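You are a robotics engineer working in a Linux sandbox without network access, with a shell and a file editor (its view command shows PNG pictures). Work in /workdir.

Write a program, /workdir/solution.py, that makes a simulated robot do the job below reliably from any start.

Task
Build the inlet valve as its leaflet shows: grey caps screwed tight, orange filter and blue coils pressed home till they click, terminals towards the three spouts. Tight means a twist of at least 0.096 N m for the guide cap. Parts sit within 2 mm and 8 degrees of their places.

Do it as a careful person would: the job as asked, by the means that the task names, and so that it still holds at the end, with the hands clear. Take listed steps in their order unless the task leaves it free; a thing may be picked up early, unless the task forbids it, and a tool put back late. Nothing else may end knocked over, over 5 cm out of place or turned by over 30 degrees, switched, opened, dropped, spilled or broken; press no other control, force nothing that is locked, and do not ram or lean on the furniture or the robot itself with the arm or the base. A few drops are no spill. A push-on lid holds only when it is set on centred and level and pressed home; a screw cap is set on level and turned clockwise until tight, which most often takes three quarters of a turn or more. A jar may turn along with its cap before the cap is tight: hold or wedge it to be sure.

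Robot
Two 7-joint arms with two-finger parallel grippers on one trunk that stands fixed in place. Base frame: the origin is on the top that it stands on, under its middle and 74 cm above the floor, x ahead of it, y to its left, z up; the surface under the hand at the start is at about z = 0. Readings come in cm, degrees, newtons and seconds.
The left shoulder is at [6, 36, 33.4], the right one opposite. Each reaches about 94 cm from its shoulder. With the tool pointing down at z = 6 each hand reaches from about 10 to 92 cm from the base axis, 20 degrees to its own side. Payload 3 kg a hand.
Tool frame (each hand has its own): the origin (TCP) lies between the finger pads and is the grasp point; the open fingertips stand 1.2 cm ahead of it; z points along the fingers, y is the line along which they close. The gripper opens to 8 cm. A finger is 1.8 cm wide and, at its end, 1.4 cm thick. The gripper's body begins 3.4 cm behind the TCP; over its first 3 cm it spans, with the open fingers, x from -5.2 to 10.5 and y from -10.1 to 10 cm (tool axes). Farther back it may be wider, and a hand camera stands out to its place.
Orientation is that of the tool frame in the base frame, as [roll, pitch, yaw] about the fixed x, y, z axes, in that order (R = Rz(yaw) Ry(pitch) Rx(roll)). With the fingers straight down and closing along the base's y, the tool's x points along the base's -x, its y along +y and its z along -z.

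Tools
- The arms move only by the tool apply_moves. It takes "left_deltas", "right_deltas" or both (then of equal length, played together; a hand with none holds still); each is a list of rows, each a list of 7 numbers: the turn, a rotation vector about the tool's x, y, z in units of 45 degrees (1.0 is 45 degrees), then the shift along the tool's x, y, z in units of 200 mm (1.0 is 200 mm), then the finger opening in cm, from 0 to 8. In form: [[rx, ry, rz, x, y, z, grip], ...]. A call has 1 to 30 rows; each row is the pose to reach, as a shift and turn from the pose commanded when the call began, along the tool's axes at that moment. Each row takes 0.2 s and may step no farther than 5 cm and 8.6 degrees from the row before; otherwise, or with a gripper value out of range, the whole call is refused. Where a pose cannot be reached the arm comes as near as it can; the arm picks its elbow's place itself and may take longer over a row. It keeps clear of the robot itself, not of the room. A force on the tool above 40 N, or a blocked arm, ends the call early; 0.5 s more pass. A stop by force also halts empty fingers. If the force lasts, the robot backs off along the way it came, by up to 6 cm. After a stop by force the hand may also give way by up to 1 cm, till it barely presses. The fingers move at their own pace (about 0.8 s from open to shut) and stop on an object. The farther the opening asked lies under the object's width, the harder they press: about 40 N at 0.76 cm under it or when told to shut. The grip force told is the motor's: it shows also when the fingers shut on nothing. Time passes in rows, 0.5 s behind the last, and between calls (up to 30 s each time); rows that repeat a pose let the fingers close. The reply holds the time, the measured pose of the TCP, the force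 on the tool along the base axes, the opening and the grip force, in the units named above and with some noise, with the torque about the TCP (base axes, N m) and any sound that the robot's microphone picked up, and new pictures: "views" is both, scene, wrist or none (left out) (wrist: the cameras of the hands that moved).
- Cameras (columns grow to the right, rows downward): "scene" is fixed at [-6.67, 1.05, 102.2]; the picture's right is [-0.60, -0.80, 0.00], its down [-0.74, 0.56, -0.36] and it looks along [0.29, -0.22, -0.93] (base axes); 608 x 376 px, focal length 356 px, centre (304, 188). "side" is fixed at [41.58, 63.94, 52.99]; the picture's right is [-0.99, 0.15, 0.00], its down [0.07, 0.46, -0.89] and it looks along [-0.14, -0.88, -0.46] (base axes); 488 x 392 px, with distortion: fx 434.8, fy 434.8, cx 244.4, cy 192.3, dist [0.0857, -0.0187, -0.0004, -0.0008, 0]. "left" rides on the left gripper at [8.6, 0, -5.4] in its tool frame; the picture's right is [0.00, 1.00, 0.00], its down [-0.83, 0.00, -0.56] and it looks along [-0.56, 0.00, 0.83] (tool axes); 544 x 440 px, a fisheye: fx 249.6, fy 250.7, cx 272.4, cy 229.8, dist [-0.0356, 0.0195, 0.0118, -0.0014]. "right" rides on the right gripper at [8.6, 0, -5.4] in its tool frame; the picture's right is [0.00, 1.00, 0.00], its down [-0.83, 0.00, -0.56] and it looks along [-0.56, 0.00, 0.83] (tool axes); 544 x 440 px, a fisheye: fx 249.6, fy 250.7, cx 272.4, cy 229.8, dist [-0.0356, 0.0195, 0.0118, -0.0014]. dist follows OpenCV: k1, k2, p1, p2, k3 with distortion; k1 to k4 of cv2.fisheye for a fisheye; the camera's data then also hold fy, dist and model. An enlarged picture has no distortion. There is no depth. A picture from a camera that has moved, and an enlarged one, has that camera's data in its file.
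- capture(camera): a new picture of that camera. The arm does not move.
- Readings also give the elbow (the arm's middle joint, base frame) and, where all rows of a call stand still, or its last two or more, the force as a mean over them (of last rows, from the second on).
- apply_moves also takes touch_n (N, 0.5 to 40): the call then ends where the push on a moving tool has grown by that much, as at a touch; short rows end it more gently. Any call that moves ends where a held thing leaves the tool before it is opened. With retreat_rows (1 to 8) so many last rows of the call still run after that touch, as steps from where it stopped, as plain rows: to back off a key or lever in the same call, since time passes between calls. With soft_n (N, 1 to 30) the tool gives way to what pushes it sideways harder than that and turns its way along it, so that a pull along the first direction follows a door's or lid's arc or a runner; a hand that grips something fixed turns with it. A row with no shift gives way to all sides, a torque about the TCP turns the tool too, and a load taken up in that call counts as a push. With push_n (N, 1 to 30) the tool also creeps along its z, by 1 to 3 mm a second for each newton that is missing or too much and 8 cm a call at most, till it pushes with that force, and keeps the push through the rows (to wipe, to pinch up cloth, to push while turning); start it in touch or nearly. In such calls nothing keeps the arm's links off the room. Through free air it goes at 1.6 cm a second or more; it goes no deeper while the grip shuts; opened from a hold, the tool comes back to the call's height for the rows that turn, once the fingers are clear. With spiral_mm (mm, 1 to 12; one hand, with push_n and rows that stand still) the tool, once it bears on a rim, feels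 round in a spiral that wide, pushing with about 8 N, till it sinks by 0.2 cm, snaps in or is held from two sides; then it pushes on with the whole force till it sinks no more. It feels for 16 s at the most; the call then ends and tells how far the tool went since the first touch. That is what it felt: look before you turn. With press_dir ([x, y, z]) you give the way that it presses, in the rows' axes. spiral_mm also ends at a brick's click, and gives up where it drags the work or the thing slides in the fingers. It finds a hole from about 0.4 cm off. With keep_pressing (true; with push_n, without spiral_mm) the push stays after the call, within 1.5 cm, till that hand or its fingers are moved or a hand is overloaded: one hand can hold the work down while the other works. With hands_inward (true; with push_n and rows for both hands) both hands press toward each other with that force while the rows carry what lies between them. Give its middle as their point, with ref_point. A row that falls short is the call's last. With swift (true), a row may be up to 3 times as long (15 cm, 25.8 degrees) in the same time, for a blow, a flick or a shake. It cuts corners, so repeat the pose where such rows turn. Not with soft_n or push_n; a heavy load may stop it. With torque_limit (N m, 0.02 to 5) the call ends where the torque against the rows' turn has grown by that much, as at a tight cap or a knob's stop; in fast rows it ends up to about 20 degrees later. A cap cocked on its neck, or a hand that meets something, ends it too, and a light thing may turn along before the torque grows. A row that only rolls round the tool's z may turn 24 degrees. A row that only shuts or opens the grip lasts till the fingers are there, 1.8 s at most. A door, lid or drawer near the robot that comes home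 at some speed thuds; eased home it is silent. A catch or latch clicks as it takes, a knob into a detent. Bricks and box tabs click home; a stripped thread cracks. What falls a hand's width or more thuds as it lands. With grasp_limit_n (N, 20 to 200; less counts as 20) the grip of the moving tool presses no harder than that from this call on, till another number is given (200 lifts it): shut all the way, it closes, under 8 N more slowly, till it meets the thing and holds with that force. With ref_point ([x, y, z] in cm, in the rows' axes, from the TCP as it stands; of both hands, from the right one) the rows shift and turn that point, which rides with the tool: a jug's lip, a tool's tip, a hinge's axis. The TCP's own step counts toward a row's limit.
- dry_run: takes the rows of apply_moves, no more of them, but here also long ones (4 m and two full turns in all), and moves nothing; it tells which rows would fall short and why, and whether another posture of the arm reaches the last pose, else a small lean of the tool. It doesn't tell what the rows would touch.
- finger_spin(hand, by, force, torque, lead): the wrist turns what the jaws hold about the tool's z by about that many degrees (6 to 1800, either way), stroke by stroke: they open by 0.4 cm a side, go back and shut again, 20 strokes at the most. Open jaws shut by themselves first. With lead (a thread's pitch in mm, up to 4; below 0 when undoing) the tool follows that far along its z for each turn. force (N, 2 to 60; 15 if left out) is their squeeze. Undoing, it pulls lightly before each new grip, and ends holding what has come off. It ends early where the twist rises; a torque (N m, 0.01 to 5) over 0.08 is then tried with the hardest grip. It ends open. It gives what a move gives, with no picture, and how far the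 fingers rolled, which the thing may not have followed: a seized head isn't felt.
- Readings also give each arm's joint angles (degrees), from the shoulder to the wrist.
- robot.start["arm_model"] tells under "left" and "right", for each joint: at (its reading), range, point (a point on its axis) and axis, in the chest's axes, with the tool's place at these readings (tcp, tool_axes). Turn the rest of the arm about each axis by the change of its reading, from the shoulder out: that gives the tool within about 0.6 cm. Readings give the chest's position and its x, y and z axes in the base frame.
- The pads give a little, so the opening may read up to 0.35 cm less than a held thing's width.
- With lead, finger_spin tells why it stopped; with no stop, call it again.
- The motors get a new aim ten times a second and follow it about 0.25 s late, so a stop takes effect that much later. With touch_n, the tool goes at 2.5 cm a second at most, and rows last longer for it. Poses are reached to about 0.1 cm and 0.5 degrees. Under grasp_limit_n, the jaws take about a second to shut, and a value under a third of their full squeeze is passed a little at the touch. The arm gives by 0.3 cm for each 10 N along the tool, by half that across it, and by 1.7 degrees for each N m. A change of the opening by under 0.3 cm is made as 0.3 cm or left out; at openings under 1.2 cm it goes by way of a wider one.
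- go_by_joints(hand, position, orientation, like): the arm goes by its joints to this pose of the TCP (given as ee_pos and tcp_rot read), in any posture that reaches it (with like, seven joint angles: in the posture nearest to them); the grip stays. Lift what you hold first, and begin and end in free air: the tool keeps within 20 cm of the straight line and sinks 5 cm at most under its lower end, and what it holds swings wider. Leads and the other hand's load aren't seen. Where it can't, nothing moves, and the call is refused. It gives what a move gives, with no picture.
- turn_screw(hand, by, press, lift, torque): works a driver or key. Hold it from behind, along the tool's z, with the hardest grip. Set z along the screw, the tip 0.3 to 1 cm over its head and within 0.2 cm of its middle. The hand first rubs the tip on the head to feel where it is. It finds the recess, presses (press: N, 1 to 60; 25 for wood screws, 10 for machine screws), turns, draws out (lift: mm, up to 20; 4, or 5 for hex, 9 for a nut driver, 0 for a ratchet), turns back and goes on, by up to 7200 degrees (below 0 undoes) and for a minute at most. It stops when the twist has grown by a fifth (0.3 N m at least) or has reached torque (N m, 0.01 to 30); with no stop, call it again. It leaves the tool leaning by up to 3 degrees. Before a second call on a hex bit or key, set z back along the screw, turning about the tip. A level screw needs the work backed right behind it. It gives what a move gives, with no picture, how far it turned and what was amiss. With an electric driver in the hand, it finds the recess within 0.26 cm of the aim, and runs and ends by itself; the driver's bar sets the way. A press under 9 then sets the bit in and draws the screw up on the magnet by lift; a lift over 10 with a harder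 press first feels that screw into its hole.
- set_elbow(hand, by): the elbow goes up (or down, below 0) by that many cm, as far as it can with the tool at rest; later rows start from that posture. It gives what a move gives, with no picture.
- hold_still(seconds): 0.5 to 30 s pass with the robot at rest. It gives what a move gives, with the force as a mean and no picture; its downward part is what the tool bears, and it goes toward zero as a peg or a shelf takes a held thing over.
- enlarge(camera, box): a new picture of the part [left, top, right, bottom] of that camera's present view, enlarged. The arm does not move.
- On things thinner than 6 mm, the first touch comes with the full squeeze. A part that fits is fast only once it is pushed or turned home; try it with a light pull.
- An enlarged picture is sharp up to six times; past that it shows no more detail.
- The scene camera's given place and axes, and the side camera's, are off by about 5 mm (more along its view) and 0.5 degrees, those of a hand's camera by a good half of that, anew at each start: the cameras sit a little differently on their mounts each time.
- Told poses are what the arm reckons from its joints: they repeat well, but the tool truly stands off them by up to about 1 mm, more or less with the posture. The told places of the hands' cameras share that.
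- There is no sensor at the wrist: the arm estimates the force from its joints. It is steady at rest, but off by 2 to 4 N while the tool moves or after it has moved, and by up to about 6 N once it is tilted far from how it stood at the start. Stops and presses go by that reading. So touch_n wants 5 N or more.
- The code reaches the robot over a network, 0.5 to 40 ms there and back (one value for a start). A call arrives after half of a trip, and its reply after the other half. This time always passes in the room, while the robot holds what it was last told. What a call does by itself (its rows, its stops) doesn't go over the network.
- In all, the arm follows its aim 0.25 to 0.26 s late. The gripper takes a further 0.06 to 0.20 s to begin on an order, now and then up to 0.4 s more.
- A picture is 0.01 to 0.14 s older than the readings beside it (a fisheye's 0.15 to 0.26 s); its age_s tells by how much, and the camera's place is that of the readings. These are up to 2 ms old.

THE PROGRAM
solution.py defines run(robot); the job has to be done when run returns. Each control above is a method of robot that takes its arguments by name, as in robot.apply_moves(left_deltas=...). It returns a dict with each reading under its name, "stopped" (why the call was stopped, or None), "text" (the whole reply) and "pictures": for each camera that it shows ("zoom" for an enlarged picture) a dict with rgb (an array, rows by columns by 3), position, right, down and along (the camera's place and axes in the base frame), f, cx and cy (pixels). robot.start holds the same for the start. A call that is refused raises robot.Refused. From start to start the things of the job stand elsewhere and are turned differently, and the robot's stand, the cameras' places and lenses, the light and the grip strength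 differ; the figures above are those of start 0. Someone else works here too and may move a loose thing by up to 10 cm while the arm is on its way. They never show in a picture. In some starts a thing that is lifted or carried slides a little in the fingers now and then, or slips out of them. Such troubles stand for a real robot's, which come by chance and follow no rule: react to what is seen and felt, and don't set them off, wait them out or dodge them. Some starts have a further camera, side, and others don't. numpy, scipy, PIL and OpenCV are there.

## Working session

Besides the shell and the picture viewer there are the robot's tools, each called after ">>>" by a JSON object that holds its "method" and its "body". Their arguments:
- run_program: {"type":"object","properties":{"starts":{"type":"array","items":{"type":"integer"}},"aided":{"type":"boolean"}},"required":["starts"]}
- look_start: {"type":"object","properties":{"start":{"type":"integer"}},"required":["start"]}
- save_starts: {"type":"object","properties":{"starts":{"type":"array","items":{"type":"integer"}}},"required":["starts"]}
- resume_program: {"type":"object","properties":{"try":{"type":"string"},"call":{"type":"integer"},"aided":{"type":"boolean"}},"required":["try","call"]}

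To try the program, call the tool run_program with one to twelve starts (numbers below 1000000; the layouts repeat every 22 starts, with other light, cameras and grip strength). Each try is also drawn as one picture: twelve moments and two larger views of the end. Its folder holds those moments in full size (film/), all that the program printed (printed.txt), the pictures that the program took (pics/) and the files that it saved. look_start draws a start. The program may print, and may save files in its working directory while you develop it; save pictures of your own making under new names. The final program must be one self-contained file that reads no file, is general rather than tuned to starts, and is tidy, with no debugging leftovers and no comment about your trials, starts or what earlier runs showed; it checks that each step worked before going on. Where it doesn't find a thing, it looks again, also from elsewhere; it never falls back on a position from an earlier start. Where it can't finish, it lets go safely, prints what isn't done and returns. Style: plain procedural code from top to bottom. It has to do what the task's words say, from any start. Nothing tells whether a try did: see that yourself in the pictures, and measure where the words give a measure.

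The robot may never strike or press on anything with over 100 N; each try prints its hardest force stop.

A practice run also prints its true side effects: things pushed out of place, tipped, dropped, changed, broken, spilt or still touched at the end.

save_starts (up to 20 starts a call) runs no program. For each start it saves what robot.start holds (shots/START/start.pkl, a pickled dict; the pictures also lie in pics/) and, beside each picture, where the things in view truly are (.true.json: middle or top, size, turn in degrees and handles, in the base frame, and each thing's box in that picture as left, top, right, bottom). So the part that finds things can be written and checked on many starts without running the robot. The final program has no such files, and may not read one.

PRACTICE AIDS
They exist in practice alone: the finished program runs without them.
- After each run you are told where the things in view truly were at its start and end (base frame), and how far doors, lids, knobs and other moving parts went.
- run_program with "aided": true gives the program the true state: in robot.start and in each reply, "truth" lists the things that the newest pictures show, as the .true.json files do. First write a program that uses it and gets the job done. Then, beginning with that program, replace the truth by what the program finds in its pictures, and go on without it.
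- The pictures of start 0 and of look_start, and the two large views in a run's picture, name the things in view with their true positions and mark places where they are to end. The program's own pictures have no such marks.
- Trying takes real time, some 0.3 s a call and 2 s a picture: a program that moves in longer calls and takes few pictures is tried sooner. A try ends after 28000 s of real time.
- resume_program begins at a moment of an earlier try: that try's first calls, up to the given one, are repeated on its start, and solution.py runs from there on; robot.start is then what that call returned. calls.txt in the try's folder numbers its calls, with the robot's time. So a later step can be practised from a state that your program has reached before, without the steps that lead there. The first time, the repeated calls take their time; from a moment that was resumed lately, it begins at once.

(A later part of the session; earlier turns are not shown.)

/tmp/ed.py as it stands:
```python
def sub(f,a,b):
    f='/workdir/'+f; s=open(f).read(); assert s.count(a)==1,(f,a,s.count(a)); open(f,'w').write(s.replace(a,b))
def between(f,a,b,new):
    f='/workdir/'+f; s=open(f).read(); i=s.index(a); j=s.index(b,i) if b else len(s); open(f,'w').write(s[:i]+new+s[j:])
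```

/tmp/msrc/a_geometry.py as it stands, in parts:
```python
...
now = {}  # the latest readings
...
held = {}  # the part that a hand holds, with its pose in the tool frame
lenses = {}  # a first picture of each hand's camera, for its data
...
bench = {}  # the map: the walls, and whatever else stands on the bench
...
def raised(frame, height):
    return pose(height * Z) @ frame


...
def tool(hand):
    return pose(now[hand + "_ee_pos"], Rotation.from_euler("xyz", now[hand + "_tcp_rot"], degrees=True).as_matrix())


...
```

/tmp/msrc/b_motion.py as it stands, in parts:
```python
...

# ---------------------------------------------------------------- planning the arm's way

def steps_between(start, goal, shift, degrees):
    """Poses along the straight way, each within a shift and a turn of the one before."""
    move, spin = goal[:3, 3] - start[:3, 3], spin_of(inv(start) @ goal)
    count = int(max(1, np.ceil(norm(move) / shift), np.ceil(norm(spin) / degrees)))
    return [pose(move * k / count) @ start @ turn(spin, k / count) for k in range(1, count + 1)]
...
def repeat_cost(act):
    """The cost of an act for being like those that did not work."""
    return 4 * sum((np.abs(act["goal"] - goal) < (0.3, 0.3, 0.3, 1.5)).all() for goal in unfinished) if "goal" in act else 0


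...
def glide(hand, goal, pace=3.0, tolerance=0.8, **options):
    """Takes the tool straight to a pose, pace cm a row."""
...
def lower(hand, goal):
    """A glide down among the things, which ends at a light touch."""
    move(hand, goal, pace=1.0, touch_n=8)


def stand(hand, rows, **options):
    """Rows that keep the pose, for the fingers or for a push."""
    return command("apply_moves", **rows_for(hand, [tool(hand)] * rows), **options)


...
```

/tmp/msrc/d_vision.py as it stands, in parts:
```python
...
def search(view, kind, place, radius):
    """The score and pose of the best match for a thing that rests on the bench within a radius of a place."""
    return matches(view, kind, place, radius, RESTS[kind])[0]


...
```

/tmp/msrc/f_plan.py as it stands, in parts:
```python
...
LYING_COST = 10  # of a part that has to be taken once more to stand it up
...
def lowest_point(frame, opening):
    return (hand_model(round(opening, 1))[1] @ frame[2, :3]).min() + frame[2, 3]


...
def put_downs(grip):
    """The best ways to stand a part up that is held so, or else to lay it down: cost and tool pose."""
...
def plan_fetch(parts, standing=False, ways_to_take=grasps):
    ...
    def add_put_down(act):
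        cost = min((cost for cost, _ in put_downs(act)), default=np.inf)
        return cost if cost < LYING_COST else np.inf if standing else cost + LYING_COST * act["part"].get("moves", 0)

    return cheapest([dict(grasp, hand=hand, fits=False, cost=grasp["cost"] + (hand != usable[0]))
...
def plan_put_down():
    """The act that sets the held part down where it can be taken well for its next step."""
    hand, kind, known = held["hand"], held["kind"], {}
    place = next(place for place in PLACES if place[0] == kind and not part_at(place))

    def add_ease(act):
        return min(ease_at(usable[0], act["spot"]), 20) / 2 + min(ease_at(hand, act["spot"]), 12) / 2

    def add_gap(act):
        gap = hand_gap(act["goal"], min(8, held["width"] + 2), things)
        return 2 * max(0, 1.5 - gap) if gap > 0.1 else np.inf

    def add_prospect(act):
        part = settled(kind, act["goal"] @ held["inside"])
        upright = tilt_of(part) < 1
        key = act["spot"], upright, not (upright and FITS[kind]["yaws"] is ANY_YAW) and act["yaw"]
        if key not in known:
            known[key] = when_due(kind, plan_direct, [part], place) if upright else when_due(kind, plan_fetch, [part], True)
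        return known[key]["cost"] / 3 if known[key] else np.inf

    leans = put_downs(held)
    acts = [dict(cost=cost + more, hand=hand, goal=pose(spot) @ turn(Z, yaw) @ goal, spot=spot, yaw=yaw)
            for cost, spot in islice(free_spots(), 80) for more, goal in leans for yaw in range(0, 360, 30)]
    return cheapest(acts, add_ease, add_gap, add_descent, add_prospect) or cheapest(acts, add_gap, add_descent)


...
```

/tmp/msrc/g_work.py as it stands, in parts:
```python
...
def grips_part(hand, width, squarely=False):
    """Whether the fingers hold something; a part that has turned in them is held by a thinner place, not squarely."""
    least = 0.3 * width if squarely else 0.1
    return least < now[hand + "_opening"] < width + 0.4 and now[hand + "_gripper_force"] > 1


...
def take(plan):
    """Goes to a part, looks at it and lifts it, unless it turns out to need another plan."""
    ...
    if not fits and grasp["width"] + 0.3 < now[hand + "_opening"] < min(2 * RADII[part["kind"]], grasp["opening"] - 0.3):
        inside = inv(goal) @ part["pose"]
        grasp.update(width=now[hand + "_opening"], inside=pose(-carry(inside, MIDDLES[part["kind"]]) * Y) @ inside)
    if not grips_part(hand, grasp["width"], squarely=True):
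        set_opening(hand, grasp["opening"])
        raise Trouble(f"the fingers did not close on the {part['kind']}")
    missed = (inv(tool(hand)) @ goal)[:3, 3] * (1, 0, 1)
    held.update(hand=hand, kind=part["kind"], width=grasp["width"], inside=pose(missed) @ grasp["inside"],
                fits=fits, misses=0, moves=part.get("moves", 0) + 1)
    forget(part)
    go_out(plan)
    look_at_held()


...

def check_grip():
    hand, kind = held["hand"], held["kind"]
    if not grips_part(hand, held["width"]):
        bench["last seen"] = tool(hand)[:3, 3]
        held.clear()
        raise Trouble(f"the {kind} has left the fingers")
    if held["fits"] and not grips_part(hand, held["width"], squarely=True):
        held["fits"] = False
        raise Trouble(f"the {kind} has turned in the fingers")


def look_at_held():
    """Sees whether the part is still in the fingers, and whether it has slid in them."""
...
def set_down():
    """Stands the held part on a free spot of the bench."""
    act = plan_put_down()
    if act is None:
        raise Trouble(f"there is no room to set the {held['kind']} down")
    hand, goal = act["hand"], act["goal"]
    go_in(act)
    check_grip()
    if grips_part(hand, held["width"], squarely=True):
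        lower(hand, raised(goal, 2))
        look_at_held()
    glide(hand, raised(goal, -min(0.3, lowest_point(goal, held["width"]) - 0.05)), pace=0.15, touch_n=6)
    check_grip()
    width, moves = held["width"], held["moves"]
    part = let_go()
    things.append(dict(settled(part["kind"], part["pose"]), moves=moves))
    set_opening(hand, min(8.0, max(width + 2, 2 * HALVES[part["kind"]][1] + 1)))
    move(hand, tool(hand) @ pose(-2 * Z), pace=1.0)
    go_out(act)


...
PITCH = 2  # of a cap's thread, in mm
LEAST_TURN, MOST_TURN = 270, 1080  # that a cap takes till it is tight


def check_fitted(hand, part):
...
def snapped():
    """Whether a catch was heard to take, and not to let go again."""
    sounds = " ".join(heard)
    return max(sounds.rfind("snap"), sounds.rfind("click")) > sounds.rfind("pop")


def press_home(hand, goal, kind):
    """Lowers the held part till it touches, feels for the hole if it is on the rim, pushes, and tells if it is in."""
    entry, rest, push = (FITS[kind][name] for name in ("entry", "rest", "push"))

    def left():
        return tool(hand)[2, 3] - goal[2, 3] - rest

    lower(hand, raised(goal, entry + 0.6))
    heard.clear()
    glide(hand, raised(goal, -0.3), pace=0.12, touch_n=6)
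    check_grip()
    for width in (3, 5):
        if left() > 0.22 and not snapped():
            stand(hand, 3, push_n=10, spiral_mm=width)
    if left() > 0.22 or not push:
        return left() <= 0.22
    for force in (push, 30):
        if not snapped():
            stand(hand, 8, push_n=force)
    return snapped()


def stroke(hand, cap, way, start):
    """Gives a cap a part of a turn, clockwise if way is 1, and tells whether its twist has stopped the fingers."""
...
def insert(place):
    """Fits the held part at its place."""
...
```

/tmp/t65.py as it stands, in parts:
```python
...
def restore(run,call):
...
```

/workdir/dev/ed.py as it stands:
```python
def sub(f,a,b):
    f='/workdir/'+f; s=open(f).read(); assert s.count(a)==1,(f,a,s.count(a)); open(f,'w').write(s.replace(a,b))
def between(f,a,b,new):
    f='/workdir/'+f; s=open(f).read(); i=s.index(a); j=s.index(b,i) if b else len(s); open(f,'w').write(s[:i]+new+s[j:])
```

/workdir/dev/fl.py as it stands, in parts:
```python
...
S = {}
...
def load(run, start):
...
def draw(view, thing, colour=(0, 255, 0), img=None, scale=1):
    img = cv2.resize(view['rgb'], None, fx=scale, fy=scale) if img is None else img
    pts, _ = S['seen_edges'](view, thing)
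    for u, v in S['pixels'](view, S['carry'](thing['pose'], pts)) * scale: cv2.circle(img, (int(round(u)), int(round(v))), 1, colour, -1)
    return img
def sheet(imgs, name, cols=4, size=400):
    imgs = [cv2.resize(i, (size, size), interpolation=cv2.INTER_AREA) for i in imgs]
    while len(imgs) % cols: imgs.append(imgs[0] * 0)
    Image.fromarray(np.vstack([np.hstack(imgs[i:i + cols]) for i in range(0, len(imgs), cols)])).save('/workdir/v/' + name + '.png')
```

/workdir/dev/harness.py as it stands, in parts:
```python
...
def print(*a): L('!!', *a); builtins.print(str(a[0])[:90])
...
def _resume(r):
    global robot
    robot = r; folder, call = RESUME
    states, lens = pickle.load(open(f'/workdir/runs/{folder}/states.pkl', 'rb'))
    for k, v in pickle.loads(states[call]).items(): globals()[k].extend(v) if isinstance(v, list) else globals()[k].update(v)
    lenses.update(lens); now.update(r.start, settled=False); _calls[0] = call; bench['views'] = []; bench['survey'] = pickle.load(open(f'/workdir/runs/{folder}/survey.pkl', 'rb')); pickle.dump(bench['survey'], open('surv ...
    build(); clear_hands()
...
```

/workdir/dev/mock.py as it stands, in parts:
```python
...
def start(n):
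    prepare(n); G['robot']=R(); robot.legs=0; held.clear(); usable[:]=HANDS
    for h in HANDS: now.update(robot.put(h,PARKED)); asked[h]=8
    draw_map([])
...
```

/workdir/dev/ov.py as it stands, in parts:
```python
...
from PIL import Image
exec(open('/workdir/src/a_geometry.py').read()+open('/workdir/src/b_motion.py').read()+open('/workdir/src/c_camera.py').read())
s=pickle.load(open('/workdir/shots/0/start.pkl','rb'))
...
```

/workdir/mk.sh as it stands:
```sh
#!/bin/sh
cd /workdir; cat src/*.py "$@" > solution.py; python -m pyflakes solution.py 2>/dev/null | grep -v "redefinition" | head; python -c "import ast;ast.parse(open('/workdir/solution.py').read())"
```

```bash
cd /workdir; grep -h -c "LEFT coil" runs/0[34]*/log.txt | paste -sd+ | bc; grep "LEFT coil.*False" runs/0[34]*/log.txt; grep -h -B1 "LEFT coil" runs/04[2-4]*/log.txt | grep "push_n" | grep -o "F\[[^]]*\].*" | sed 's/op.* heard/ heard/' | cut -c1-60 | awk 'NR%4==0' | head -30; grep -h -B2 "LEFT coil" runs/04[2-4]*/log.txt | grep -c "push_n"; grep -h "LEFT coil" runs/04[2-4]*/log.txt | wc -l; grep -h -B2 "LEFT coil" runs/04[2-4]*/log.txt | grep -A1 -E "push_n.: 30.*[0-9]$" | cut -c1-160 | head -30
```

```text
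runs/044_start58/log.txt: LEFT coil [-0.    0.01  0.1 ] False
F[-2.8, 8.1, 28.9]  heard: snap
F[2.2, -0.7, 26.5]  heard: snap
F[-7.5, 12.8, 29.8]  heard: snap
F[-5.9, 12.6, 29.5]  heard: snap
F[-4.0, -3.5, 29.2]  heard: snap
F[-5.6, 14.1, 30.3]  heard: snap
F[-3.2, 11.9, 29.0]  heard: snap
F[-4.2, 13.2, 31.7]  heard: snap
F[-1.3, 12.0, 28.6]  heard: snap
F[-2.8, 10.5, 29.3]  heard: snap
F[-3.2, 12.8, 28.7]  heard: snap
F[-0.6, -0.4, 28.6]  heard: snap
F[-0.8, -0.1, 28.4]  heard: snap
F[-5.3, 8.9, 29.8]  heard: snap
F[-0.6, 6.4, 28.2]  heard: snap
F[-2.8, 1.0, 29.8]  heard: snap
F[-4.7, 10.9, 28.4]  heard: snap
F[-6.8, 14.1, 28.7]  heard: snap
F[-1.5, 9.6, 29.0]  heard: snap
F[-3.0, 11.2, 30.8]  heard: snap
F[0.2, 11.3, 29.4]  heard: snap
F[-0.2, 0.4, 25.3]  heard: snap
F[-5.5, 14.2, 30.5]  heard: snap
F[-6.6, 13.1, 28.7]  heard: snap
F[-1.9, 14.0, 29.9]  heard: snap
F[-1.8, 12.9, 29.3]  heard: snap
143
106
  #789 1399s ap l n8 {'push_n': 30} [ 30.97 -28.75   7.34] q[ 53  47  19  91 -20  45  80] F[-7.4, 13.0, 29.5] op 3.14 31.1
  #790 1401s ap l n8 {'push_n': 30} [ 30.93 -28.74   7.24] q[ 53  47  19  91 -20  45  80] F[-6.8, 13.3, 30.6] op 3.14 30.8 heard: snap
--
  #692 1235s ap l n8 {'push_n': 30} [ 31.09 -28.76   7.22] q[ 45  50  28  90 -29  48  84] F[-5.3, 14.1, 28.7] op 3.12 39.2
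  #693 1237s ap l n8 {'push_n': 30} [ 31.09 -28.73   7.1 ] q[ 45  50  28  90 -29  48  84] F[-4.9, 11.7, 27.8] op 3.12 39.4 heard: snap
--
  #659 1178s ap l n8 {'push_n': 30} [ 30.97 -23.5    7.29] q[ 63  38   4 105  -4  38  69] F[-4.8, 13.4, 29.8] op 3.14 31.6
  #660 1180s ap l n8 {'push_n': 30} [ 30.97 -23.5    7.28] q[ 63  38   4 105  -4  38  69] F[-4.9, 13.5, 30.0] op 3.14 31.8
 LEFT coil [-0.    0.01  0.1 ] Falsebash: bc: command not found
```

```bash
cd /workdir; cat > /tmp/v64.py <<'EOF'
import sys; sys.path.insert(0,'/workdir/dev')
from fl import *
recs,get=load('044',64); ims=[]
for i in (105,106,107):
    r=get(i); ims.append(draw(r['views'][0],dict(kind=r['kind'],pose=r['start'])))
sheet(ims,'a',3,450)
EOF
python /tmp/v64.py; grep -h "look_at_held" runs/04[2-4]*/log.txt | awk '{print $3, $5}' | python -c "
import sys,collections,numpy as np
d=collections.defaultdict(list)
for l in sys.stdin: k,s=l.split(); d[k].append(float(s))
for k,v in d.items(): print(k,len(v),np.sort(v)[:14])"
```

```text
cap 629 [0.07 0.07 0.07 0.08 0.09 0.09 0.11 0.11 0.12 0.12 0.12 0.13 0.13 0.14]
filter 100 [0.37 0.38 0.68 0.7  0.72 0.72 0.73 0.74 0.74 0.75 0.75 0.76 0.76 0.77]
diaphragm 270 [0.57 0.58 0.6  0.6  0.62 0.63 0.63 0.64 0.65 0.65 0.65 0.66 0.66 0.66]
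plunger 226 [0.25 0.29 0.29 0.29 0.33 0.34 0.36 0.37 0.38 0.41 0.42 0.43 0.44 0.44]
coil 395 [0.1  0.16 0.22 0.27 0.28 0.31 0.32 0.32 0.32 0.32 0.33 0.36 0.37 0.37]
```

View /workdir/v/a.png

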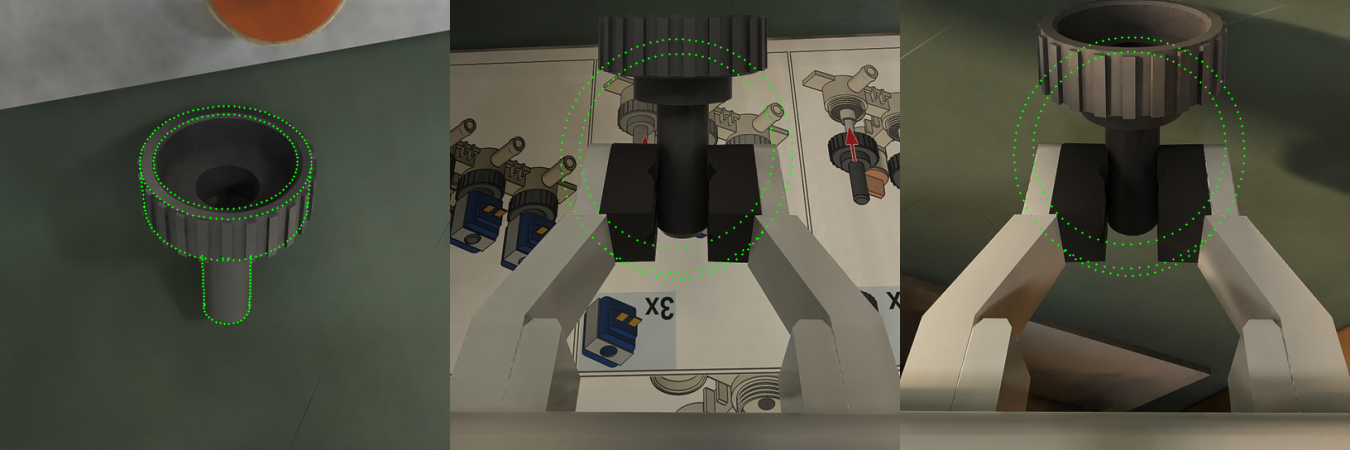

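```bash
cd /workdir; cat > /tmp/sw.py <<'EOF'
import sys,re; sys.path.insert(0,'/workdir/dev')
from fl import *
pose,turn,inv,Y,Z=[S[k] for k in ('pose','turn','inv','Y','Z')]
ims=[]
for d in sorted(glob.glob('/workdir/runs/04[34]_start*')):
    run,n=re.search(r'(\d+)_start(\d+)',d).groups()
    recs,get=load(run,n)
    for i,r in enumerate(recs):
        if r['who']=='look_at_held' and r['share']<0.4:
            r=get(i); v=r['views'][0]; T=v['tool']; res=[]
            for sw in range(-75,76,15):
                p=dict(kind=r['kind'],pose=T@pose(0.5*Z)@turn(Y,sw)@pose(-0.5*Z)@inv(T)@r['start'])
                s=S['fit']([v],p,(0.2,0.03,0.2,0.5,6,0.5),axes=T[:3,:3],widths=(0.3,0.2,0.12,0.07,0.04,0.03))
                res.append((s,sw,S['spin_of'](inv(T)@p['pose']@inv(r['start'])@T)[1],p,len(S['seen_edges'](v,p)[0])))
            res.sort(key=lambda x:-x[0]); b=res[0]
            print(len(ims),run,n,i,r['kind'],f"was {r['share']:.2f} | best {b[0]:.2f} start {b[1]} swivel {b[2]:.0f} n{b[4]} | second {res[1][0]:.2f} {res[1][2]:.0f}",flush=True)
            img=draw(v,dict(kind=r['kind'],pose=r['start']),(255,0,0)); img=draw(v,b[3],img=img); cv2.putText(img,f'{len(ims)} {b[0]:.2f}',(10,40),0,1.3,(255,255,0),3); ims.append(img)
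pickle.dump(ims,open('/tmp/sw_ims.pkl','wb'))
EOF
time python /tmp/sw.py
```

```text
0 043 44 101 cap was 0.31 | best 0.42 start -60 swivel -60 n115 | second 0.42 -75
1 043 44 102 cap was 0.23 | best 0.33 start -60 swivel -60 n115 | second 0.32 -75
2 043 45 107 cap was 0.19 | best 0.30 start -75 swivel -75 n101 | second 0.28 -60
3 043 45 108 cap was 0.20 | best 0.31 start -60 swivel -60 n89 | second 0.28 -75
4 043 45 120 cap was 0.12 | best 0.22 start -60 swivel -60 n103 | second 0.20 -30
5 043 45 121 cap was 0.16 | best 0.35 start -75 swivel -75 n115 | second 0.30 -60
6 043 47 109 cap was 0.16 | best 0.37 start -60 swivel -60 n96 | second 0.26 -30
7 043 47 110 cap was 0.23 | best 0.38 start -60 swivel -60 n94 | second 0.37 -30
8 043 47 112 cap was 0.29 | best 0.32 start -60 swivel -60 n93 | second 0.28 -75
9 043 47 113 cap was 0.21 | best 0.39 start -75 swivel -75 n103 | second 0.39 -60
10 043 47 127 cap was 0.25 | best 0.35 start -60 swivel -60 n116 | second 0.33 -75
11 043 47 128 cap was 0.18 | best 0.26 start -75 swivel -75 n103 | second 0.23 0
12 043 47 133 cap was 0.24 | best 0.28 start -45 swivel -45 n130 | second 0.27 -30
13 043 47 134 cap was 0.18 | best 0.30 start -60 swivel -60 n94 | second 0.26 -75
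14 043 49 62 coil was 0.10 | best 0.19 start 30 swivel 35 n241 | second 0.18 78
15 043 49 63 coil was 0.22 | best 0.27 start 30 swivel 35 n244 | second 0.25 19
16 043 49 94 plunger was 0.36 | best 0.60 start 0 swivel -2 n108 | second 0.49 60
17 043 49 129 cap was 0.13 | best 0.30 start -60 swivel -60 n88 | second 0.27 -75
18 043 49 130 cap was 0.30 | best 0.55 start -60 swivel -60 n118 | second 0.40 -45
19 043 49 152 coil was 0.32 | best 0.37 start 15 swivel 0 n410 | second 0.33 -4
20 043 49 153 coil was 0.33 | best 0.35 start 15 swivel 6 n426 | second 0.28 -4
21 043 51 91 plunger was 0.38 | best 0.47 start 60 swivel 61 n83 | second 0.43 -14
22 043 51 106 cap was 0.38 | best 0.42 start -75 swivel -78 n77 | second 0.40 1
23 043 51 115 cap was 0.38 | best 0.38 start -75 swivel -76 n76 | second 0.36 1
24 043 51 139 coil was 0.39 | best 0.38 start -15 swivel -0 n377 | second 0.38 0
25 043 51 140 coil was 0.40 | best 0.39 start 0 swivel -0 n377 | second 0.39 -0
26 043 54 92 plunger was 0.34 | best 0.45 start 30 swivel 31 n91 | second 0.43 60
27 043 54 98 plunger was 0.25 | best 0.43 start 60 swivel 60 n81 | second 0.39 47
28 043 57 56 cap was 0.29 | best 0.41 start -30 swivel -30 n130 | second 0.39 -45
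29 043 57 57 cap was 0.33 | best 0.42 start -30 swivel -30 n116 | second 0.37 -45
30 043 57 111 cap was 0.18 | best 0.58 start 45 swivel 42 n114 | second 0.45 50
31 043 57 112 cap was 0.22 | best 0.48 start 45 swivel 44 n140 | second 0.45 32
32 043 57 147 coil was 0.16 | best 0.20 start -45 swivel -56 n187 | second 0.16 0
33 043 60 64 cap was 0.34 | best 0.36 start 0 swivel -0 n93 | second 0.28 -15
34 043 60 65 cap was 0.34 | best 0.33 start 0 swivel -0 n98 | second 0.26 15
35 044 48 121 cap was 0.19 | best 0.32 start -75 swivel -75 n115 | second 0.26 -45
36 044 48 122 cap was 0.16 | best 0.25 start -75 swivel -75 n115 | second 0.22 -60
37 044 48 141 coil was 0.39 | best 0.39 start 0 swivel -1 n421 | second 0.29 -8
38 044 52 60 coil was 0.39 | best 0.39 start 0 swivel -2 n414 | second 0.28 -10
39 044 52 61 coil was 0.37 | best 0.37 start 0 swivel -2 n414 | second 0.16 -25
40 044 55 109 cap was 0.24 | best 0.36 start -75 swivel -75 n100 | second 0.35 -60
41 044 55 110 cap was 0.22 | best 0.37 start -60 swivel -60 n103 | second 0.35 -75
42 044 55 125 cap was 0.22 | best 0.38 start -75 swivel -75 n116 | second 0.22 -30
43 044 55 126 cap was 0.07 | best 0.21 start -60 swivel -60 n98 | second 0.19 -75
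44 044 55 130 cap was 0.17 | best 0.33 start -75 swivel -75 n116 | second 0.24 -45
45 044 55 131 cap was 0.15 | best 0.30 start -75 swivel -75 n94 | second 0.24 -60
46 044 55 147 cap was 0.28 | best 0.46 start -60 swivel -60 n96 | second 0.43 -75
47 044 55 148 cap was 0.23 | best 0.36 start -45 swivel -45 n98 | second 0.34 -75
48 044 56 116 cap was 0.22 | best 0.35 start -60 swivel -60 n116 | second 0.31 -75
49 044 56 117 cap was 0.20 | best 0.32 start -60 swivel -60 n110 | second 0.30 -45
50 044 56 146 coil was 0.32 | best 0.34 start 30 swivel 25 n213 | second 0.29 -1
51 044 56 147 coil was 0.28 | best 0.28 start 0 swivel -0 n366 | second 0.27 -1
52 044 58 52 coil was 0.32 | best 0.41 start 0 swivel 8 n192 | second 0.29 24
53 044 58 53 coil was 0.27 | best 0.30 start 0 swivel 7 n193 | second 0.29 -39
54 044 58 113 cap was 0.27 | best 0.27 start -30 swivel -30 n149 | second 0.27 -60
55 044 58 114 cap was 0.17 | best 0.36 start -75 swivel -75 n101 | second 0.31 -60
56 044 59 84 plunger was 0.37 | best 0.54 start -30 swivel -30 n101 | second 0.46 -15
57 044 59 90 plunger was 0.29 | best 0.34 start 75 swivel 72 n88 | second 0.33 59
58 044 59 120 cap was 0.21 | best 0.27 start -75 swivel -75 n105 | second 0.26 -45
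59 044 59 121 cap was 0.17 | best 0.33 start -75 swivel -75 n102 | second 0.28 -45
60 044 62 110 cap was 0.35 | best 0.40 start 0 swivel 1 n176 | second 0.27 9
61 044 62 121 cap was 0.22 | best 0.35 start -60 swivel -60 n113 | second 0.33 -75
62 044 62 122 cap was 0.14 | best 0.18 start -75 swivel -75 n120 | second 0.16 0
63 044 62 137 cap was 0.11 | best 0.26 start -60 swivel -60 n102 | second 0.26 -75
64 044 62 138 cap was 0.16 | best 0.34 start -60 swivel -60 n106 | second 0.31 -75
65 044 63 118 cap was 0.23 | best 0.30 start -60 swivel -60 n116 | second 0.25 -45
66 044 63 119 cap was 0.24 | best 0.39 start -60 swivel -60 n144 | second 0.37 -75
67 044 64 106 cap was 0.13 | best 0.90 start -60 swivel -57 n240 | second 0.62 -65
68 044 64 107 cap was 0.12 | best 0.73 start -45 swivel -42 n246 | second 0.38 -56
69 044 64 126 coil was 0.31 | best 0.47 start 15 swivel 27 n290 | second 0.43 -31
70 044 64 127 coil was 0.32 | best 0.38 start 0 swivel 16 n352 | second 0.37 -23
71 044 65 49 cap was 0.09 | best 0.27 start -60 swivel -60 n77 | second 0.23 -75
72 044 65 50 cap was 0.11 | best 0.11 start -15 swivel -15 n117 | second 0.10 30
73 044 65 85 plunger was 0.33 | best 0.58 start -15 swivel -14 n88 | second 0.58 -30
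74 044 65 93 cap was 0.34 | best 0.34 start 0 swivel 0 n155 | second 0.34 -75
75 044 65 94 cap was 0.27 | best 0.35 start -75 swivel -75 n116 | second 0.33 -60
76 044 65 105 cap was 0.21 | best 0.37 start -60 swivel -60 n97 | second 0.33 -45
77 044 65 106 cap was 0.21 | best 0.37 start -60 swivel -60 n110 | second 0.25 -75
78 044 65 278 coil was 0.36 | best 0.36 start 0 swivel -0 n359 | second 0.15 37
79 044 68 136 coil was 0.39 | best 0.37 start 0 swivel 2 n314 | second 0.21 26
80 044 79 55 cap was 0.34 | best 0.41 start -30 swivel -30 n115 | second 0.34 -15
81 044 79 56 cap was 0.27 | best 0.47 start -45 swivel -45 n87 | second 0.44 -60
82 044 79 100 cap was 0.35 | best 0.59 start 0 swivel 3 n151 | second 0.26 -60
real	2m10.860s
user	2m2.842s
sys	0m7.055s
```

```bash
cd /workdir; for s in 043_start47 044_start55 044_start62 044_start68; do echo "== $s"; grep -E "^(TAKE|PUT|!!)" runs/$s/log.txt | grep -B1 -A1 "^!! the .* hand was stopped" | cut -c1-150; done; sed -n '/^STEP #86/,/^STEP #1[1-9]/p;/^STEP #8[7-9]/,/^STEP #1[1-9]/p' runs/044_start68/log.txt | cut -c1-190 | uniq | head -30
```

```text
== 043_start47
TAKE cap left at [ 44.98 -17.49   1.31] hold 0 30 ((0, 0), (0, 0), False) lean -50 fits False cost 22.1 open 3.5 way 2 h14 #612 real 2297
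!! the left hand was stopped in row 3 (left hand): the force on the tool changed by as much as was asked; the commanded pose now lies on the row's lin
TAKE cap left at [ 45.01 -18.5    1.31] hold 0 30 ((0, 0), (0, 0), False) lean -50 fits False cost 20.2 open 3.5 way 2 h14 #622 real 2319
!! the left hand was stopped in row 3 (left hand): the force on the tool changed by as much as was asked; the commanded pose now lies on the row's lin
TAKE cap right at [ 45.42 -18.31   1.31] hold 0 30 ((0, 0), (0, 0), False) lean -50 fits False cost 19.7 open 3.5 way 2 h14 #631 real 2342
== 044_start55
TAKE coil left at [ 17.79 -33.83   1.4 ] hold 0 -20 ((-1, 0), (0, 0), True) lean -50 fits False cost 21.4 open 5.1 way 3 h8 #67 real 671
!! the left hand was stopped in row 2 (left hand): the held thing left the tool; the commanded pose is now the measured one
!! the right hand does not get to where it should
--
TAKE coil left at [ 17.03 -33.1    1.4 ] hold 0 15 ((-1, -0.3), (-1, 0), True) lean -50 fits False cost 23.8 open 8.0 way 2 h9 #229 real 2962
!! the left hand was stopped in row 2 (left hand): the held thing left the tool; the commanded pose is now the measured one
TAKE coil left at [ 17.81 -34.49   1.4 ] hold 0 0 ((-1, -0.3), (-1, 0), True) lean -45 fits False cost 16.4 open 8.0 way 2 h10 #260 real 3121
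--
TAKE cap left at [43.52 -1.45  1.31] hold 0 -15 ((0, 0), (0, 0), False) lean 10 fits False cost 14.5 open 3.4 way 2 h14 #547 real 3651
!! the left hand was stopped in row 2 (left hand): the force on the tool changed by as much as was asked; the commanded pose now lies on the row's lin
TAKE cap left at [43.54 -1.41  1.31] hold 0 -15 ((0, 0), (0, 0), False) lean -40 fits False cost 12.7 open 2.8 way 2 h14 #558 real 3674
--
TAKE cap left at [43.67 -5.62  1.31] hold 0 -30 ((0, 0), (0, 0), False) lean -30 fits False cost 22.5 open 4.1 way 2 h14 #770 real 4234
!! the left hand was stopped in row 3 (left hand): the force on the tool changed by as much as was asked; the commanded pose now lies on the row's lin
TAKE cap left at [43.56 -5.63  1.31] hold 0 -30 ((0, 0), (0, 0), False) lean 20 fits False cost 20.4 open 4.1 way 2 h14 #780 real 4250
!! the left hand was stopped in row 2 (left hand): the force on the tool changed by as much as was asked; the commanded pose now lies on the row's lin
TAKE cap left at [43.66 -5.58  1.31] hold 2 0 ((0, 0), (0, 0), False) lean -0 fits False cost 25.9 open 3.7 way 2 h14 #791 real 4268
== 044_start62
TAKE cap left at [43.49 -5.72  1.31] hold 0 -15 ((0, 0), (0, 0), False) lean 20 fits False cost 13.5 open 3.4 way 2 h14 #501 real 1899
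!! the left hand was stopped in row 2 (left hand): the force on the tool changed by as much as was asked; the commanded pose now lies on the row's lin
TAKE cap left at [43.6  -5.53  1.31] hold 0 -15 ((0, 0), (0, 0), False) lean -40 fits False cost 13.2 open 2.8 way 2 h14 #517 real 1934
== 044_start68
TAKE cap right at [ 12.19 -49.53   1.31] hold 2 5 ((1, 0.65), (0, -20), False) lean -0 fits False cost 40.4 open 4.7 way 2 h9 #73 real 725
!! the right hand was stopped in row 1 (right hand): the force on the tool passed its limit at 40 N (the readings are from after the stop); the comman
PUT cap at [41.  0.  0.] lean -0 tilt 90 cost 20.4 goal z 4.33 #88
--
TAKE diaphragm left at [42.4  -6.83  0.65] hold 0 0 ((0, 0), (0, 0), False) lean -0 fits True cost 1.4 open 2.8 way 2 h14 #165 real 1089
!! the left hand was stopped in row 3 (left hand): the force on the tool changed by as much as was asked; the commanded pose now lies on the row's lin
TAKE diaphragm left at [42.5  -6.92  0.65] hold 0 0 ((0, 0), (0, 0), False) lean -0 fits True cost 1.5 open 2.8 way 2 h14 #174 real 1110
STEP #88
PUT cap at [41.  0.  0.] lean -0 tilt 90 cost 20.4 goal z 4.33 #88
  #89 191s go r dq 5  [ 33.17 -16.01  17.25] q[ 50  -7   7 158 126 -16  87] F[1.2, -1.5, -0.1] op 0.33 39.3
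  #90 REFUSED go_by_joints was refused: it found no way there; nothing moved [119.  26. -69. 138.  41.  39.  48.]
  #91 REFUSED go_by_joints was refused: it found no way there; nothing moved [ 87.   9. -33. 149.  82.  12.  69.]
  #92 192s go r dq 19  [36.31 -8.8  14.6 ] q[ 52   1   4 153 103  -2  78] F[-0.2, -2.5, -0.6] op 0.33 39.0
  #93 194s go r dq 4  [37.62 -3.64 12.26] q[ 83   9 -29 149  81  11  70] F[0.2, -1.6, -0.2] op 0.33 38.7
  #94 196s go r dq 2  [39.17 -0.89 14.04] q[118  24 -68 139  39  38  50] F[0.7, -1.5, -0.4] op 0.33 38.6
  #95 202s ap r n29 {'touch_n': 6} [39.26 -0.95  4.7 ] q[101  36 -47 135  56  31  38] F[1.5, 0.0, 1.0] op 0.33 38.9 stopped in row 29 (right hand): TOUCH
  #96 203s ap r n1  [39.26 -0.96  4.69] q[101  36 -47 135  56  31  38] F[0.8, -0.8, 1.2] op 1.82 0.2
  #97 204s ap r n1  [39.26 -0.96  4.69] q[101  36 -47 135  56  31  37] F[1.3, -0.6, 0.9] op 4.52 0.1
  #98 205s ap r n2  [39.17 -1.02  6.73] q[103  33 -51 136  52  32  40] F[0.8, -0.4, -0.1] op 4.52 0.1
  #99 206s ap r n2 {'touch_n': 15} [39.21 -0.97  8.72] q[106  30 -55 137  48  34  43] F[1.4, -1.0, -0.6] op 4.52 0.1
  #100 207s ap r n2  [39.25 -0.98 14.01] q[116  23 -67 139  37  37  50] F[0.3, -0.8, -0.6] op 4.52 0.1
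STEP #100
TAKE filter right at [ 46.52 -16.21   1.  ] hold 2 0 ((0, 0), (0, 0), False) lean 10 fits False cost 17.5 open 4.0 way 2 h14 #100 real 915
  #101 211s ap r n1  [39.24 -0.95 13.97] q[116  23 -67 139  37  37  50] F[-0.5, -0.8, -0.4] op 4.02 0.0
  #102 214s go r dq 1  [ 46.49 -16.18  13.99] q[ 122  -21 -102  148  -56   30   72] F[1.0, -1.4, 0.4] op 4.02 0.0
 search look_at filter 0.90 [ 46.24 -16.61   1.4 ] off 0.49 tilt 0
 fit[55] look_at filter share 0.84 at [ 46.29 -16.59   1.4 ] tilt 0.0 moved [ 0.05  0.02 -0.  ] [ 0.01 -0.01  6.21] 
STEP #104
TAKE filter left at [ 46.29 -16.59   1.4 ] hold 1 0 ((0, 0), (0, 0), False) lean -0 fits True cost 6.1 open 3.1 way 2 h14 #104 real 933
  #105 218s ap l n1  [48.9  35.92 65.69] q[  0 -25   0 100   0  90   0] F[-0.4, -1.4, -1.4] op 3.13 0.1
  #106 222s go r dq 2  [ 43.61 -21.87  40.84] q[ 40 -15 -15 120  -7  95  26] F[0.8, -0.9, 0.6] op 4.02 0.1
  #107 223s go r dq 0  [ 48.94 -35.97  65.69] q[  0 -25   0 100   0  90   0] F[0.2, -0.4, 0.3] op 4.02 0.0
  #108 226s go l dq 1  [ 46.33 -16.59  21.08] q[53 27 -1 99  1 54 58] F[-0.4, -1.3, -1.9] op 3.13 0.0
  #109 228s go l dq 1  [ 46.38 -16.54  14.04] q[ 53  33  -1 101   1  46  58] F[-0.4, -1.3, -2.9] op 3.13 0.0
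 search look_at filter 0.90 [ 46.33 -16.23   1.4 ] off 0.36 tilt 0
 fit[56] look_at filter share 0.87 at [ 46.3  -16.29   1.4 ] tilt 0.0 moved [-0.03 -0.06 -0.  ] [ 0.01 -0.   -2.61] 
  #112 231s ap l n1  [ 46.38 -16.54  14.04] q[ 53  33  -1 101   1  46  58] F[-0.4, -1.3, -2.9] op 3.13 0.2
```

```bash
cd /workdir; cat > /tmp/t62.py <<'EOF'
import sys,re; sys.path.insert(0,'/tmp')
from t65 import *
for run,calls in (('044_start62',None),('044_start55',None)):
    lines=open(f'/workdir/runs/{run}/log.txt').read().split('\n'); step=None
    for l in lines:
        if l.startswith('STEP'): step=int(l[6:])
        if l.startswith('TAKE'): take=l
        if l.startswith('!!') and 'changed by as much' in l:
            restore(run,step); due=S['loose']('cap'); p=S['plan_to_free'](due)
            print(run,step,take[:110]); print('  replanned',p['hold'],p['manner'],'goal z',p['goal'][2,3].round(2),'open',p['opening'],'cost',round(p['cost'],1))
            print('  own gaps',[round(S['gap_between'](*S['hand_model'](round(p['opening'],1)),S['raised'](p['goal'],up),p['part']),2) for up in np.arange(0,4.1,0.4)])
EOF
python /tmp/t62.py
```

```text
044_start62 501 TAKE cap left at [43.49 -5.72  1.31] hold 0 -15 ((0, 0), (0, 0), False) lean 20 fits False cost 13.5 open 3.4 
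  replanned 0 (np.float64(237.83413461210068), -15, 20, (0, 0), (0, 0), False) goal z 1.63 open 3.431818181837619 cost 13.5
  own gaps [np.float64(0.39), np.float64(0.31), np.float64(0.28), np.float64(0.31), np.float64(0.2), np.float64(0.15), np.float64(0.31), np.float64(0.6), np.float64(0.92), np.float64(1.25), np.float64(1.58)]
044_start55 547 TAKE cap left at [43.52 -1.45  1.31] hold 0 -15 ((0, 0), (0, 0), False) lean 10 fits False cost 14.5 open 3.4 
  replanned 0 (np.float64(235.7923582608081), -15, 10, (0, 0), (0, 0), False) goal z 1.53 open 3.431818181837621 cost 14.5
  own gaps [np.float64(0.37), np.float64(0.34), np.float64(0.3), np.float64(0.3), np.float64(0.26), np.float64(0.19), np.float64(0.18), np.float64(0.39), np.float64(0.69), np.float64(1.01), np.float64(1.34)]
044_start55 770 TAKE cap left at [43.67 -5.62  1.31] hold 0 -30 ((0, 0), (0, 0), False) lean -30 fits False cost 22.5 open 4.1
  replanned 0 (np.float64(69.99577203908086), -30, -30, (0, 0), (0, 0), False) goal z 1.68 open 4.113636363645384 cost 22.5
  own gaps [np.float64(0.1), np.float64(-0.05), np.float64(-0.16), np.float64(-0.21), np.float64(-0.1), np.float64(0.05), np.float64(0.33), np.float64(0.64), np.float64(0.97), np.float64(1.3), np.float64(1.64)]
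044_start55 780 TAKE cap left at [43.56 -5.63  1.31] hold 0 -30 ((0, 0), (0, 0), False) lean 20 fits False cost 20.4 open 4.1 
  replanned 0 (np.float64(250.47546966818507), -30, 20, (0, 0), (0, 0), False) goal z 1.63 open 4.113636363645385 cost 20.4
  own gaps [np.float64(0.12), np.float64(-0.02), np.float64(-0.14), np.float64(-0.19), np.float64(-0.13), np.float64(-0.14), np.float64(0.11), np.float64(0.4), np.float64(0.72), np.float64(1.05), np.float64(1.39)]
```

```bash
cd /workdir; rm -rf /tmp/src_044; cp -r src /tmp/src_044; cat > /tmp/e2.py <<'EOF'
exec(open('/workdir/dev/ed.py').read())
G='src/g_work.py'; F='src/f_plan.py'
sub(G,'''    """Stands the held part on a free spot of the bench."""
''','''    """Stands the held part on a free spot of the bench; one that has swung down in the fingers touches early."""
''')
sub(G,'''    check_grip()
    if grips_part(hand, held["width"], squarely=True):
        lower(hand, raised(goal, 2))
        look_at_held()
    glide(hand, raised(goal, -min(0.3, lowest_point(goal, held["width"]) - 0.05)), pace=0.15, touch_n=6)
''','''    lower(hand, raised(goal, 4))
    if not glide(hand, raised(goal, 2), pace=0.4, touch_n=8)["stopped"]:
        look_at_held()
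        glide(hand, raised(goal, -min(0.3, lowest_point(goal, held["width"]) - 0.05)), pace=0.15, touch_n=6)
''')
sub(G,'''moves=part.get("moves", 0) + 1)''','''moves=part.get("moves", []) + [grasp["inside"]])''')
sub(G,'''            stand(hand, 8, push_n=force)
    return snapped()
''','''            stand(hand, 8, push_n=force)
    if not snapped():
        glide(hand, pose(SIDEWAYS_GIVE * np.array(now[hand + "_force"]) * (1, 1, 0)) @ tool(hand), pace=0.02, push_n=30)
    return snapped()
''')
sub(G,'''LEAST_TURN, MOST_TURN = 270, 1080  # that a cap takes till it is tight
''','''LEAST_TURN, MOST_TURN = 270, 1080  # that a cap takes till it is tight
SIDEWAYS_GIVE = 0.015  # of the arm, in cm for each N; going that way takes off a side load that jams a part
''')
sub(F,'''        cost = min((cost for cost, _ in put_downs(act)), default=np.inf)
        return cost if cost < LYING_COST else np.inf if standing else cost + LYING_COST * act["part"].get("moves", 0)
''','''        cost, moves = min((cost for cost, _ in put_downs(act)), default=np.inf), act["part"].get("moves", [])
        alike = sum((np.abs(act["inside"] - inside)[:3, 2:] < (0.1, 0.5)).all() for inside in moves)
        return AGAIN_COST * alike + (cost if cost < LYING_COST else np.inf if standing else cost + LYING_COST * len(moves))
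''')
sub(F,'''    leans = put_downs(held)
''','''    leans = [(cost + AGAIN_COST * (len(held["moves"]) - 1) * (cost >= LYING_COST), goal) for cost, goal in put_downs(held)]
''')
sub('src/b_motion.py','''    return 4 * sum((np.abs(act["goal"] - goal) < (0.3, 0.3, 0.3, 1.5)).all() for goal in unfinished) if "goal" in act else 0
''','''    alike = [goal for goal in unfinished if "goal" in act and (np.abs(act["goal"] - goal) < (0.3, 0.3, 0.3, 1.5)).all()]
    return AGAIN_COST * len(alike)
''')
sub('src/b_motion.py','''# ---------------------------------------------------------------- planning the arm's way

''','''# ---------------------------------------------------------------- planning the arm's way

AGAIN_COST = 4  # of doing once more what has not helped


''')
EOF
python /tmp/e2.py; ./mk.sh dev/harness.py; python dev/names.py | tail -2; grep -n '"moves"\|moves' src/*.py | grep -v apply_moves; cat rs.sh; sed -n 1,60p src/a_geometry.py
```

```text
undefined set()
unused []
src/a_geometry.py:306:    """How the tool moves for each joint; a radian of its turn counts as 20 cm."""
src/f_plan.py:252:        cost, moves = min((cost for cost, _ in put_downs(act)), default=np.inf), act["part"].get("moves", [])
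src/f_plan.py:253:        alike = sum((np.abs(act["inside"] - inside)[:3, 2:] < (0.1, 0.5)).all() for inside in moves)
src/f_plan.py:254:        return AGAIN_COST * alike + (cost if cost < LYING_COST else np.inf if standing else cost + LYING_COST * len(moves))
src/f_plan.py:337:    leans = [(cost + AGAIN_COST * (len(held["moves"]) - 1) * (cost >= LYING_COST), goal) for cost, goal in put_downs(held)]
src/g_work.py:12:    if part.get("propped") or part.get("moves") and tilt_of(part) > 1:
src/g_work.py:111:                fits=fits, misses=0, moves=part.get("moves", []) + [grasp["inside"]])
src/g_work.py:191:    width, moves = held["width"], held["moves"]
src/g_work.py:193:    things.append(dict(settled(part["kind"], part["pose"]), moves=moves))
#!/bin/sh
# rs.sh folder call : solution.py that resumes with the saved state
echo "RESUME = ('$1', $2)" > /tmp/resume.py; /workdir/mk.sh /workdir/dev/harness.py /tmp/resume.py
"""Builds the inlet valve: filter, diaphragms, plungers, guide caps, coils.

Lengths are in cm and angles in degrees. A pose is a 4 x 4 matrix in the base frame. A thing is a
dict with its kind and its pose; its own frame has the origin in the middle of its underside and z
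along its axis. The program maps the bench with the hand cameras, finds each part, stands it up
where that is needed, carries it to the valve, feels it into place and looks at the result.
"""
import heapq
from functools import lru_cache
from itertools import islice, product, takewhile

import cv2
import numpy as np
from numpy.linalg import inv, norm
from scipy import ndimage
from scipy.sparse.csgraph import dijkstra
from scipy.spatial.distance import cdist
from scipy.spatial.transform import Rotation

# ---------------------------------------------------------------- the robot

HANDS = ("left", "right")
SHOULDER = {"left": np.array([6.0, 36.0, 33.4]), "right": np.array([6.0, -36.0, 33.4])}
MIRROR = {"left": -1.0, "right": 1.0}
LIMITS = np.array([[-164, 164], [-99, 99], [-164, 164], [6, 174], [-164, 164], [-33, 179], [-209, 119]], float)
LINK_OFFSET = (0, 0, 0, 8.25, -8.25, 0, 8.8)
LINK_LENGTH = (0, 0, 31.6, 0, 38.4, 0, 0)
LINK_TWIST = (0, -1, 1, 1, -1, 1, 1)
TOOL_LENGTH = 20.7
CAMERA = np.array([8.6, 0.0, -5.4])  # in the tool frame
CAMERA_SLANT = 34.3  # of its view to the fingers
PARKED = np.array([0.0, -25.0, 0.0, 100.0, 0.0, 90.0, 0.0])

# Balls that cover an arm: link, centre in the link's frame, radius. The hand's come last.
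ARM_BALLS = [
    (0, 0, -7, 0, 6), (0, 0, -3, 0, 6), (0, 0, 0, -11, 6), (0, 0, 0, -17, 6),
    (1, 0, 0, 3, 6), (1, 0, 0, 7, 7), (1, 0, -11, 0, 6), (1, 0, -17, 0, 6),
    (2, 0, 0, -5, 6), (2, 0, 0, -10, 6), (2, 8.25, 6, 0, 6), (2, 8.25, 2, 0, 6),
    (3, 0, 0, 2, 6), (3, 0, 0, 6, 6), (3, -8.25, 10, 0, 6), (3, -7, 5.5, 0, 6),
    (4, 0, 0, -22, 6), (4, 0, 5, -18, 5), (4, 0, 8, -13, 4), (4, 0, 9, -7, 4), (4, 0, 4.5, 0, 5.5),
    (4, 0, 8, 0, 5), (5, 0, 0, -0.5, 5.2), (5, 8.8, 3.5, 0, 4.8), (5, 8.8, -1.5, 0, 4.8),
    (6, 0, 0, -13.5, 4.7), (6, 0, 5.5, -12.5, 3.2), (6, 0, -5.5, -12.5, 3.2)]
HAND_BALLS = [(6, 0, y, z, 3.1) for y in (-7.5, -3.75, 0, 3.75, 7.5) for z in (-5.7, -8.2)] + [
    (6, -3.2, 0, -7.5, 2.8), (6, 8.9, 0, -6.5, 2.1), (6, 5, 0, -8.5, 1.5),
    (6, 0, -4.5, -1, 2.4), (6, 0, 4.5, -1, 2.4), (6, 0, 0, 1.1, 2.3)]
BALLS = np.array(ARM_BALLS + HAND_BALLS, float)
BALL_LINK = BALLS[:, 0].astype(int)
OF_HAND = np.arange(len(BALLS)) >= len(ARM_BALLS)
BALL_PAIRS = np.array([(first, second) for first, second in product(range(len(BALLS)), repeat=2)
                       if BALL_LINK[second] - BALL_LINK[first] >= (3 if first == 5 else 4) or first < 19 and OF_HAND[second]]).T

# ---------------------------------------------------------------- shapes

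# A solid is an upright prism: centre x, y, half sides x, y, corner radius, bore radius, foot, top, colour.
# A ROUGH one only stands for the room that something takes up: its edges are not looked for.
PLAIN, GREY, DARK, LIGHT, ORANGE, BLUE, WOOD, BENCH, ROUGH = range(9)


def drum(radius, foot, top, colour=PLAIN, bore=0.0, x=0.0, y=0.0):
    return x, y, 0, 0, radius, bore, foot, top, colour
```

```bash
cd /workdir; python - <<'EOF'
exec(open('/workdir/dev/ed.py').read())
sub('dev/harness.py',"    robot = r; folder, call = RESUME\n","    robot = r; folder, call = RESUME(r) if callable(RESUME) else RESUME\n")
sub('dev/harness.py',"    lenses.update(lens);","    for t in things + [held]:\n        if isinstance(t.get('moves'), int): t['moves'] = [np.eye(4)] * t['moves']\n    lenses.update(lens);")
EOF
cat > /tmp/t65b.py <<'EOF'
import sys; sys.path.insert(0,'/tmp')
from t65 import *
for call in (539,563,586):
    restore('044_start65',call); S['ease_at'].cache_clear(); n=S['held']['moves']; S['held']['moves']=[S['held']['inside']]*n
    a=S['plan_put_down'](); print(call,n,np.array(a['spot']),round(a['cost'],1),'tilt',round(S['angle_between']((a['goal']@S['held']['inside'])[:3,2],S['Z'])))
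EOF
python /tmp/t65b.py
cat > /tmp/resume.py <<'EOF'
RESUME = lambda r: ('044_start64', 429) if r.start['time_s'] < 900 else ('044_start58', 649)
MOST_STEPS = 3
EOF
./mk.sh dev/harness.py /tmp/resume.py
```

```text
539 2 [15. -4.  0.] 20.8 tilt 110
563 3 [15. -4.  0.] 16.9 tilt 45
586 4 [15. -4.  0.] 17.2 tilt 45
```

>>> {"method": "resume_program", "body": {"try": "044_start64", "call": 429}}

```text
start 64: the program ran to its end; ended at 772 s after 37 calls; force stops 0; side effects: none; picture: runs/045_start64/film.png
truly, at the start (base frame, cm): valve diaphragm middle [15.6, 5.8, 0.7], turned 71.0 degrees; valve plunger middle [25.3, -1.0, 1.9], turned 90.0 degrees; valve diaphragm middle [33.2, -6.5, 0.7], turned -19.0 degrees; valve plunger middle [29.5, -1.0, 1.9], turned 90.0 degrees; valve diaphragm middle [21.9, -17.6, 0.7], turned -137.0 degrees; valve plunger middle [33.7, -1.0, 1.9], turned 90.0 degrees; guide cap middle [42.6, -25.3, 1.3], turned -10.0 degrees; valve coil middle [42.0, -43.6, 1.4], turned -77.0 degrees; guide cap middle [34.9, -54.6, 1.3], turned 50.0 degrees; valve coil middle [16.0, -24.7, 1.4], turned 67.0 degrees; guide cap middle [19.2, -47.7, 1.3], turned 93.0 degrees; valve coil middle [28.1, -42.6, 1.4], turned -59.0 degrees; inlet filter middle [43.9, -5.4, 1.4], turned 60.0 degrees; valve leaflet middle [59.2, -32.6, 13.3], turned -97.0 degrees; blue plug middle [32.4, 11.8, 3.1], turned 90.0 degrees; brown plug middle [28.6, 11.8, 3.1], turned 90.0 degrees
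truly, at the end (base frame, cm): valve diaphragm middle [31.0, -28.7, 3.8], turned -137.0 degrees; valve plunger middle [31.0, -18.2, 5.2], turned 165.0 degrees; valve diaphragm middle [31.0, -23.5, 3.8], turned -20.0 degrees; valve plunger middle [31.6, -29.2, 5.4], turned 153.0 degrees; valve diaphragm middle [31.0, -18.2, 3.8], turned -136.0 degrees; valve plunger middle [31.0, -23.5, 5.2], turned 4.0 degrees; guide cap middle [46.7, -2.1, 2.4], turned -172.0 degrees; valve coil middle [42.0, -43.6, 1.4], turned -77.0 degrees; guide cap middle [34.9, -54.6, 1.3], turned 50.0 degrees; valve coil middle [16.0, -24.7, 1.4], turned 67.0 degrees; guide cap middle [31.0, -23.5, 5.3], turned -84.0 degrees; valve coil middle [28.1, -42.6, 1.4], turned -59.0 degrees; inlet filter middle [36.6, -23.5, 4.5], turned 90.0 degrees
```

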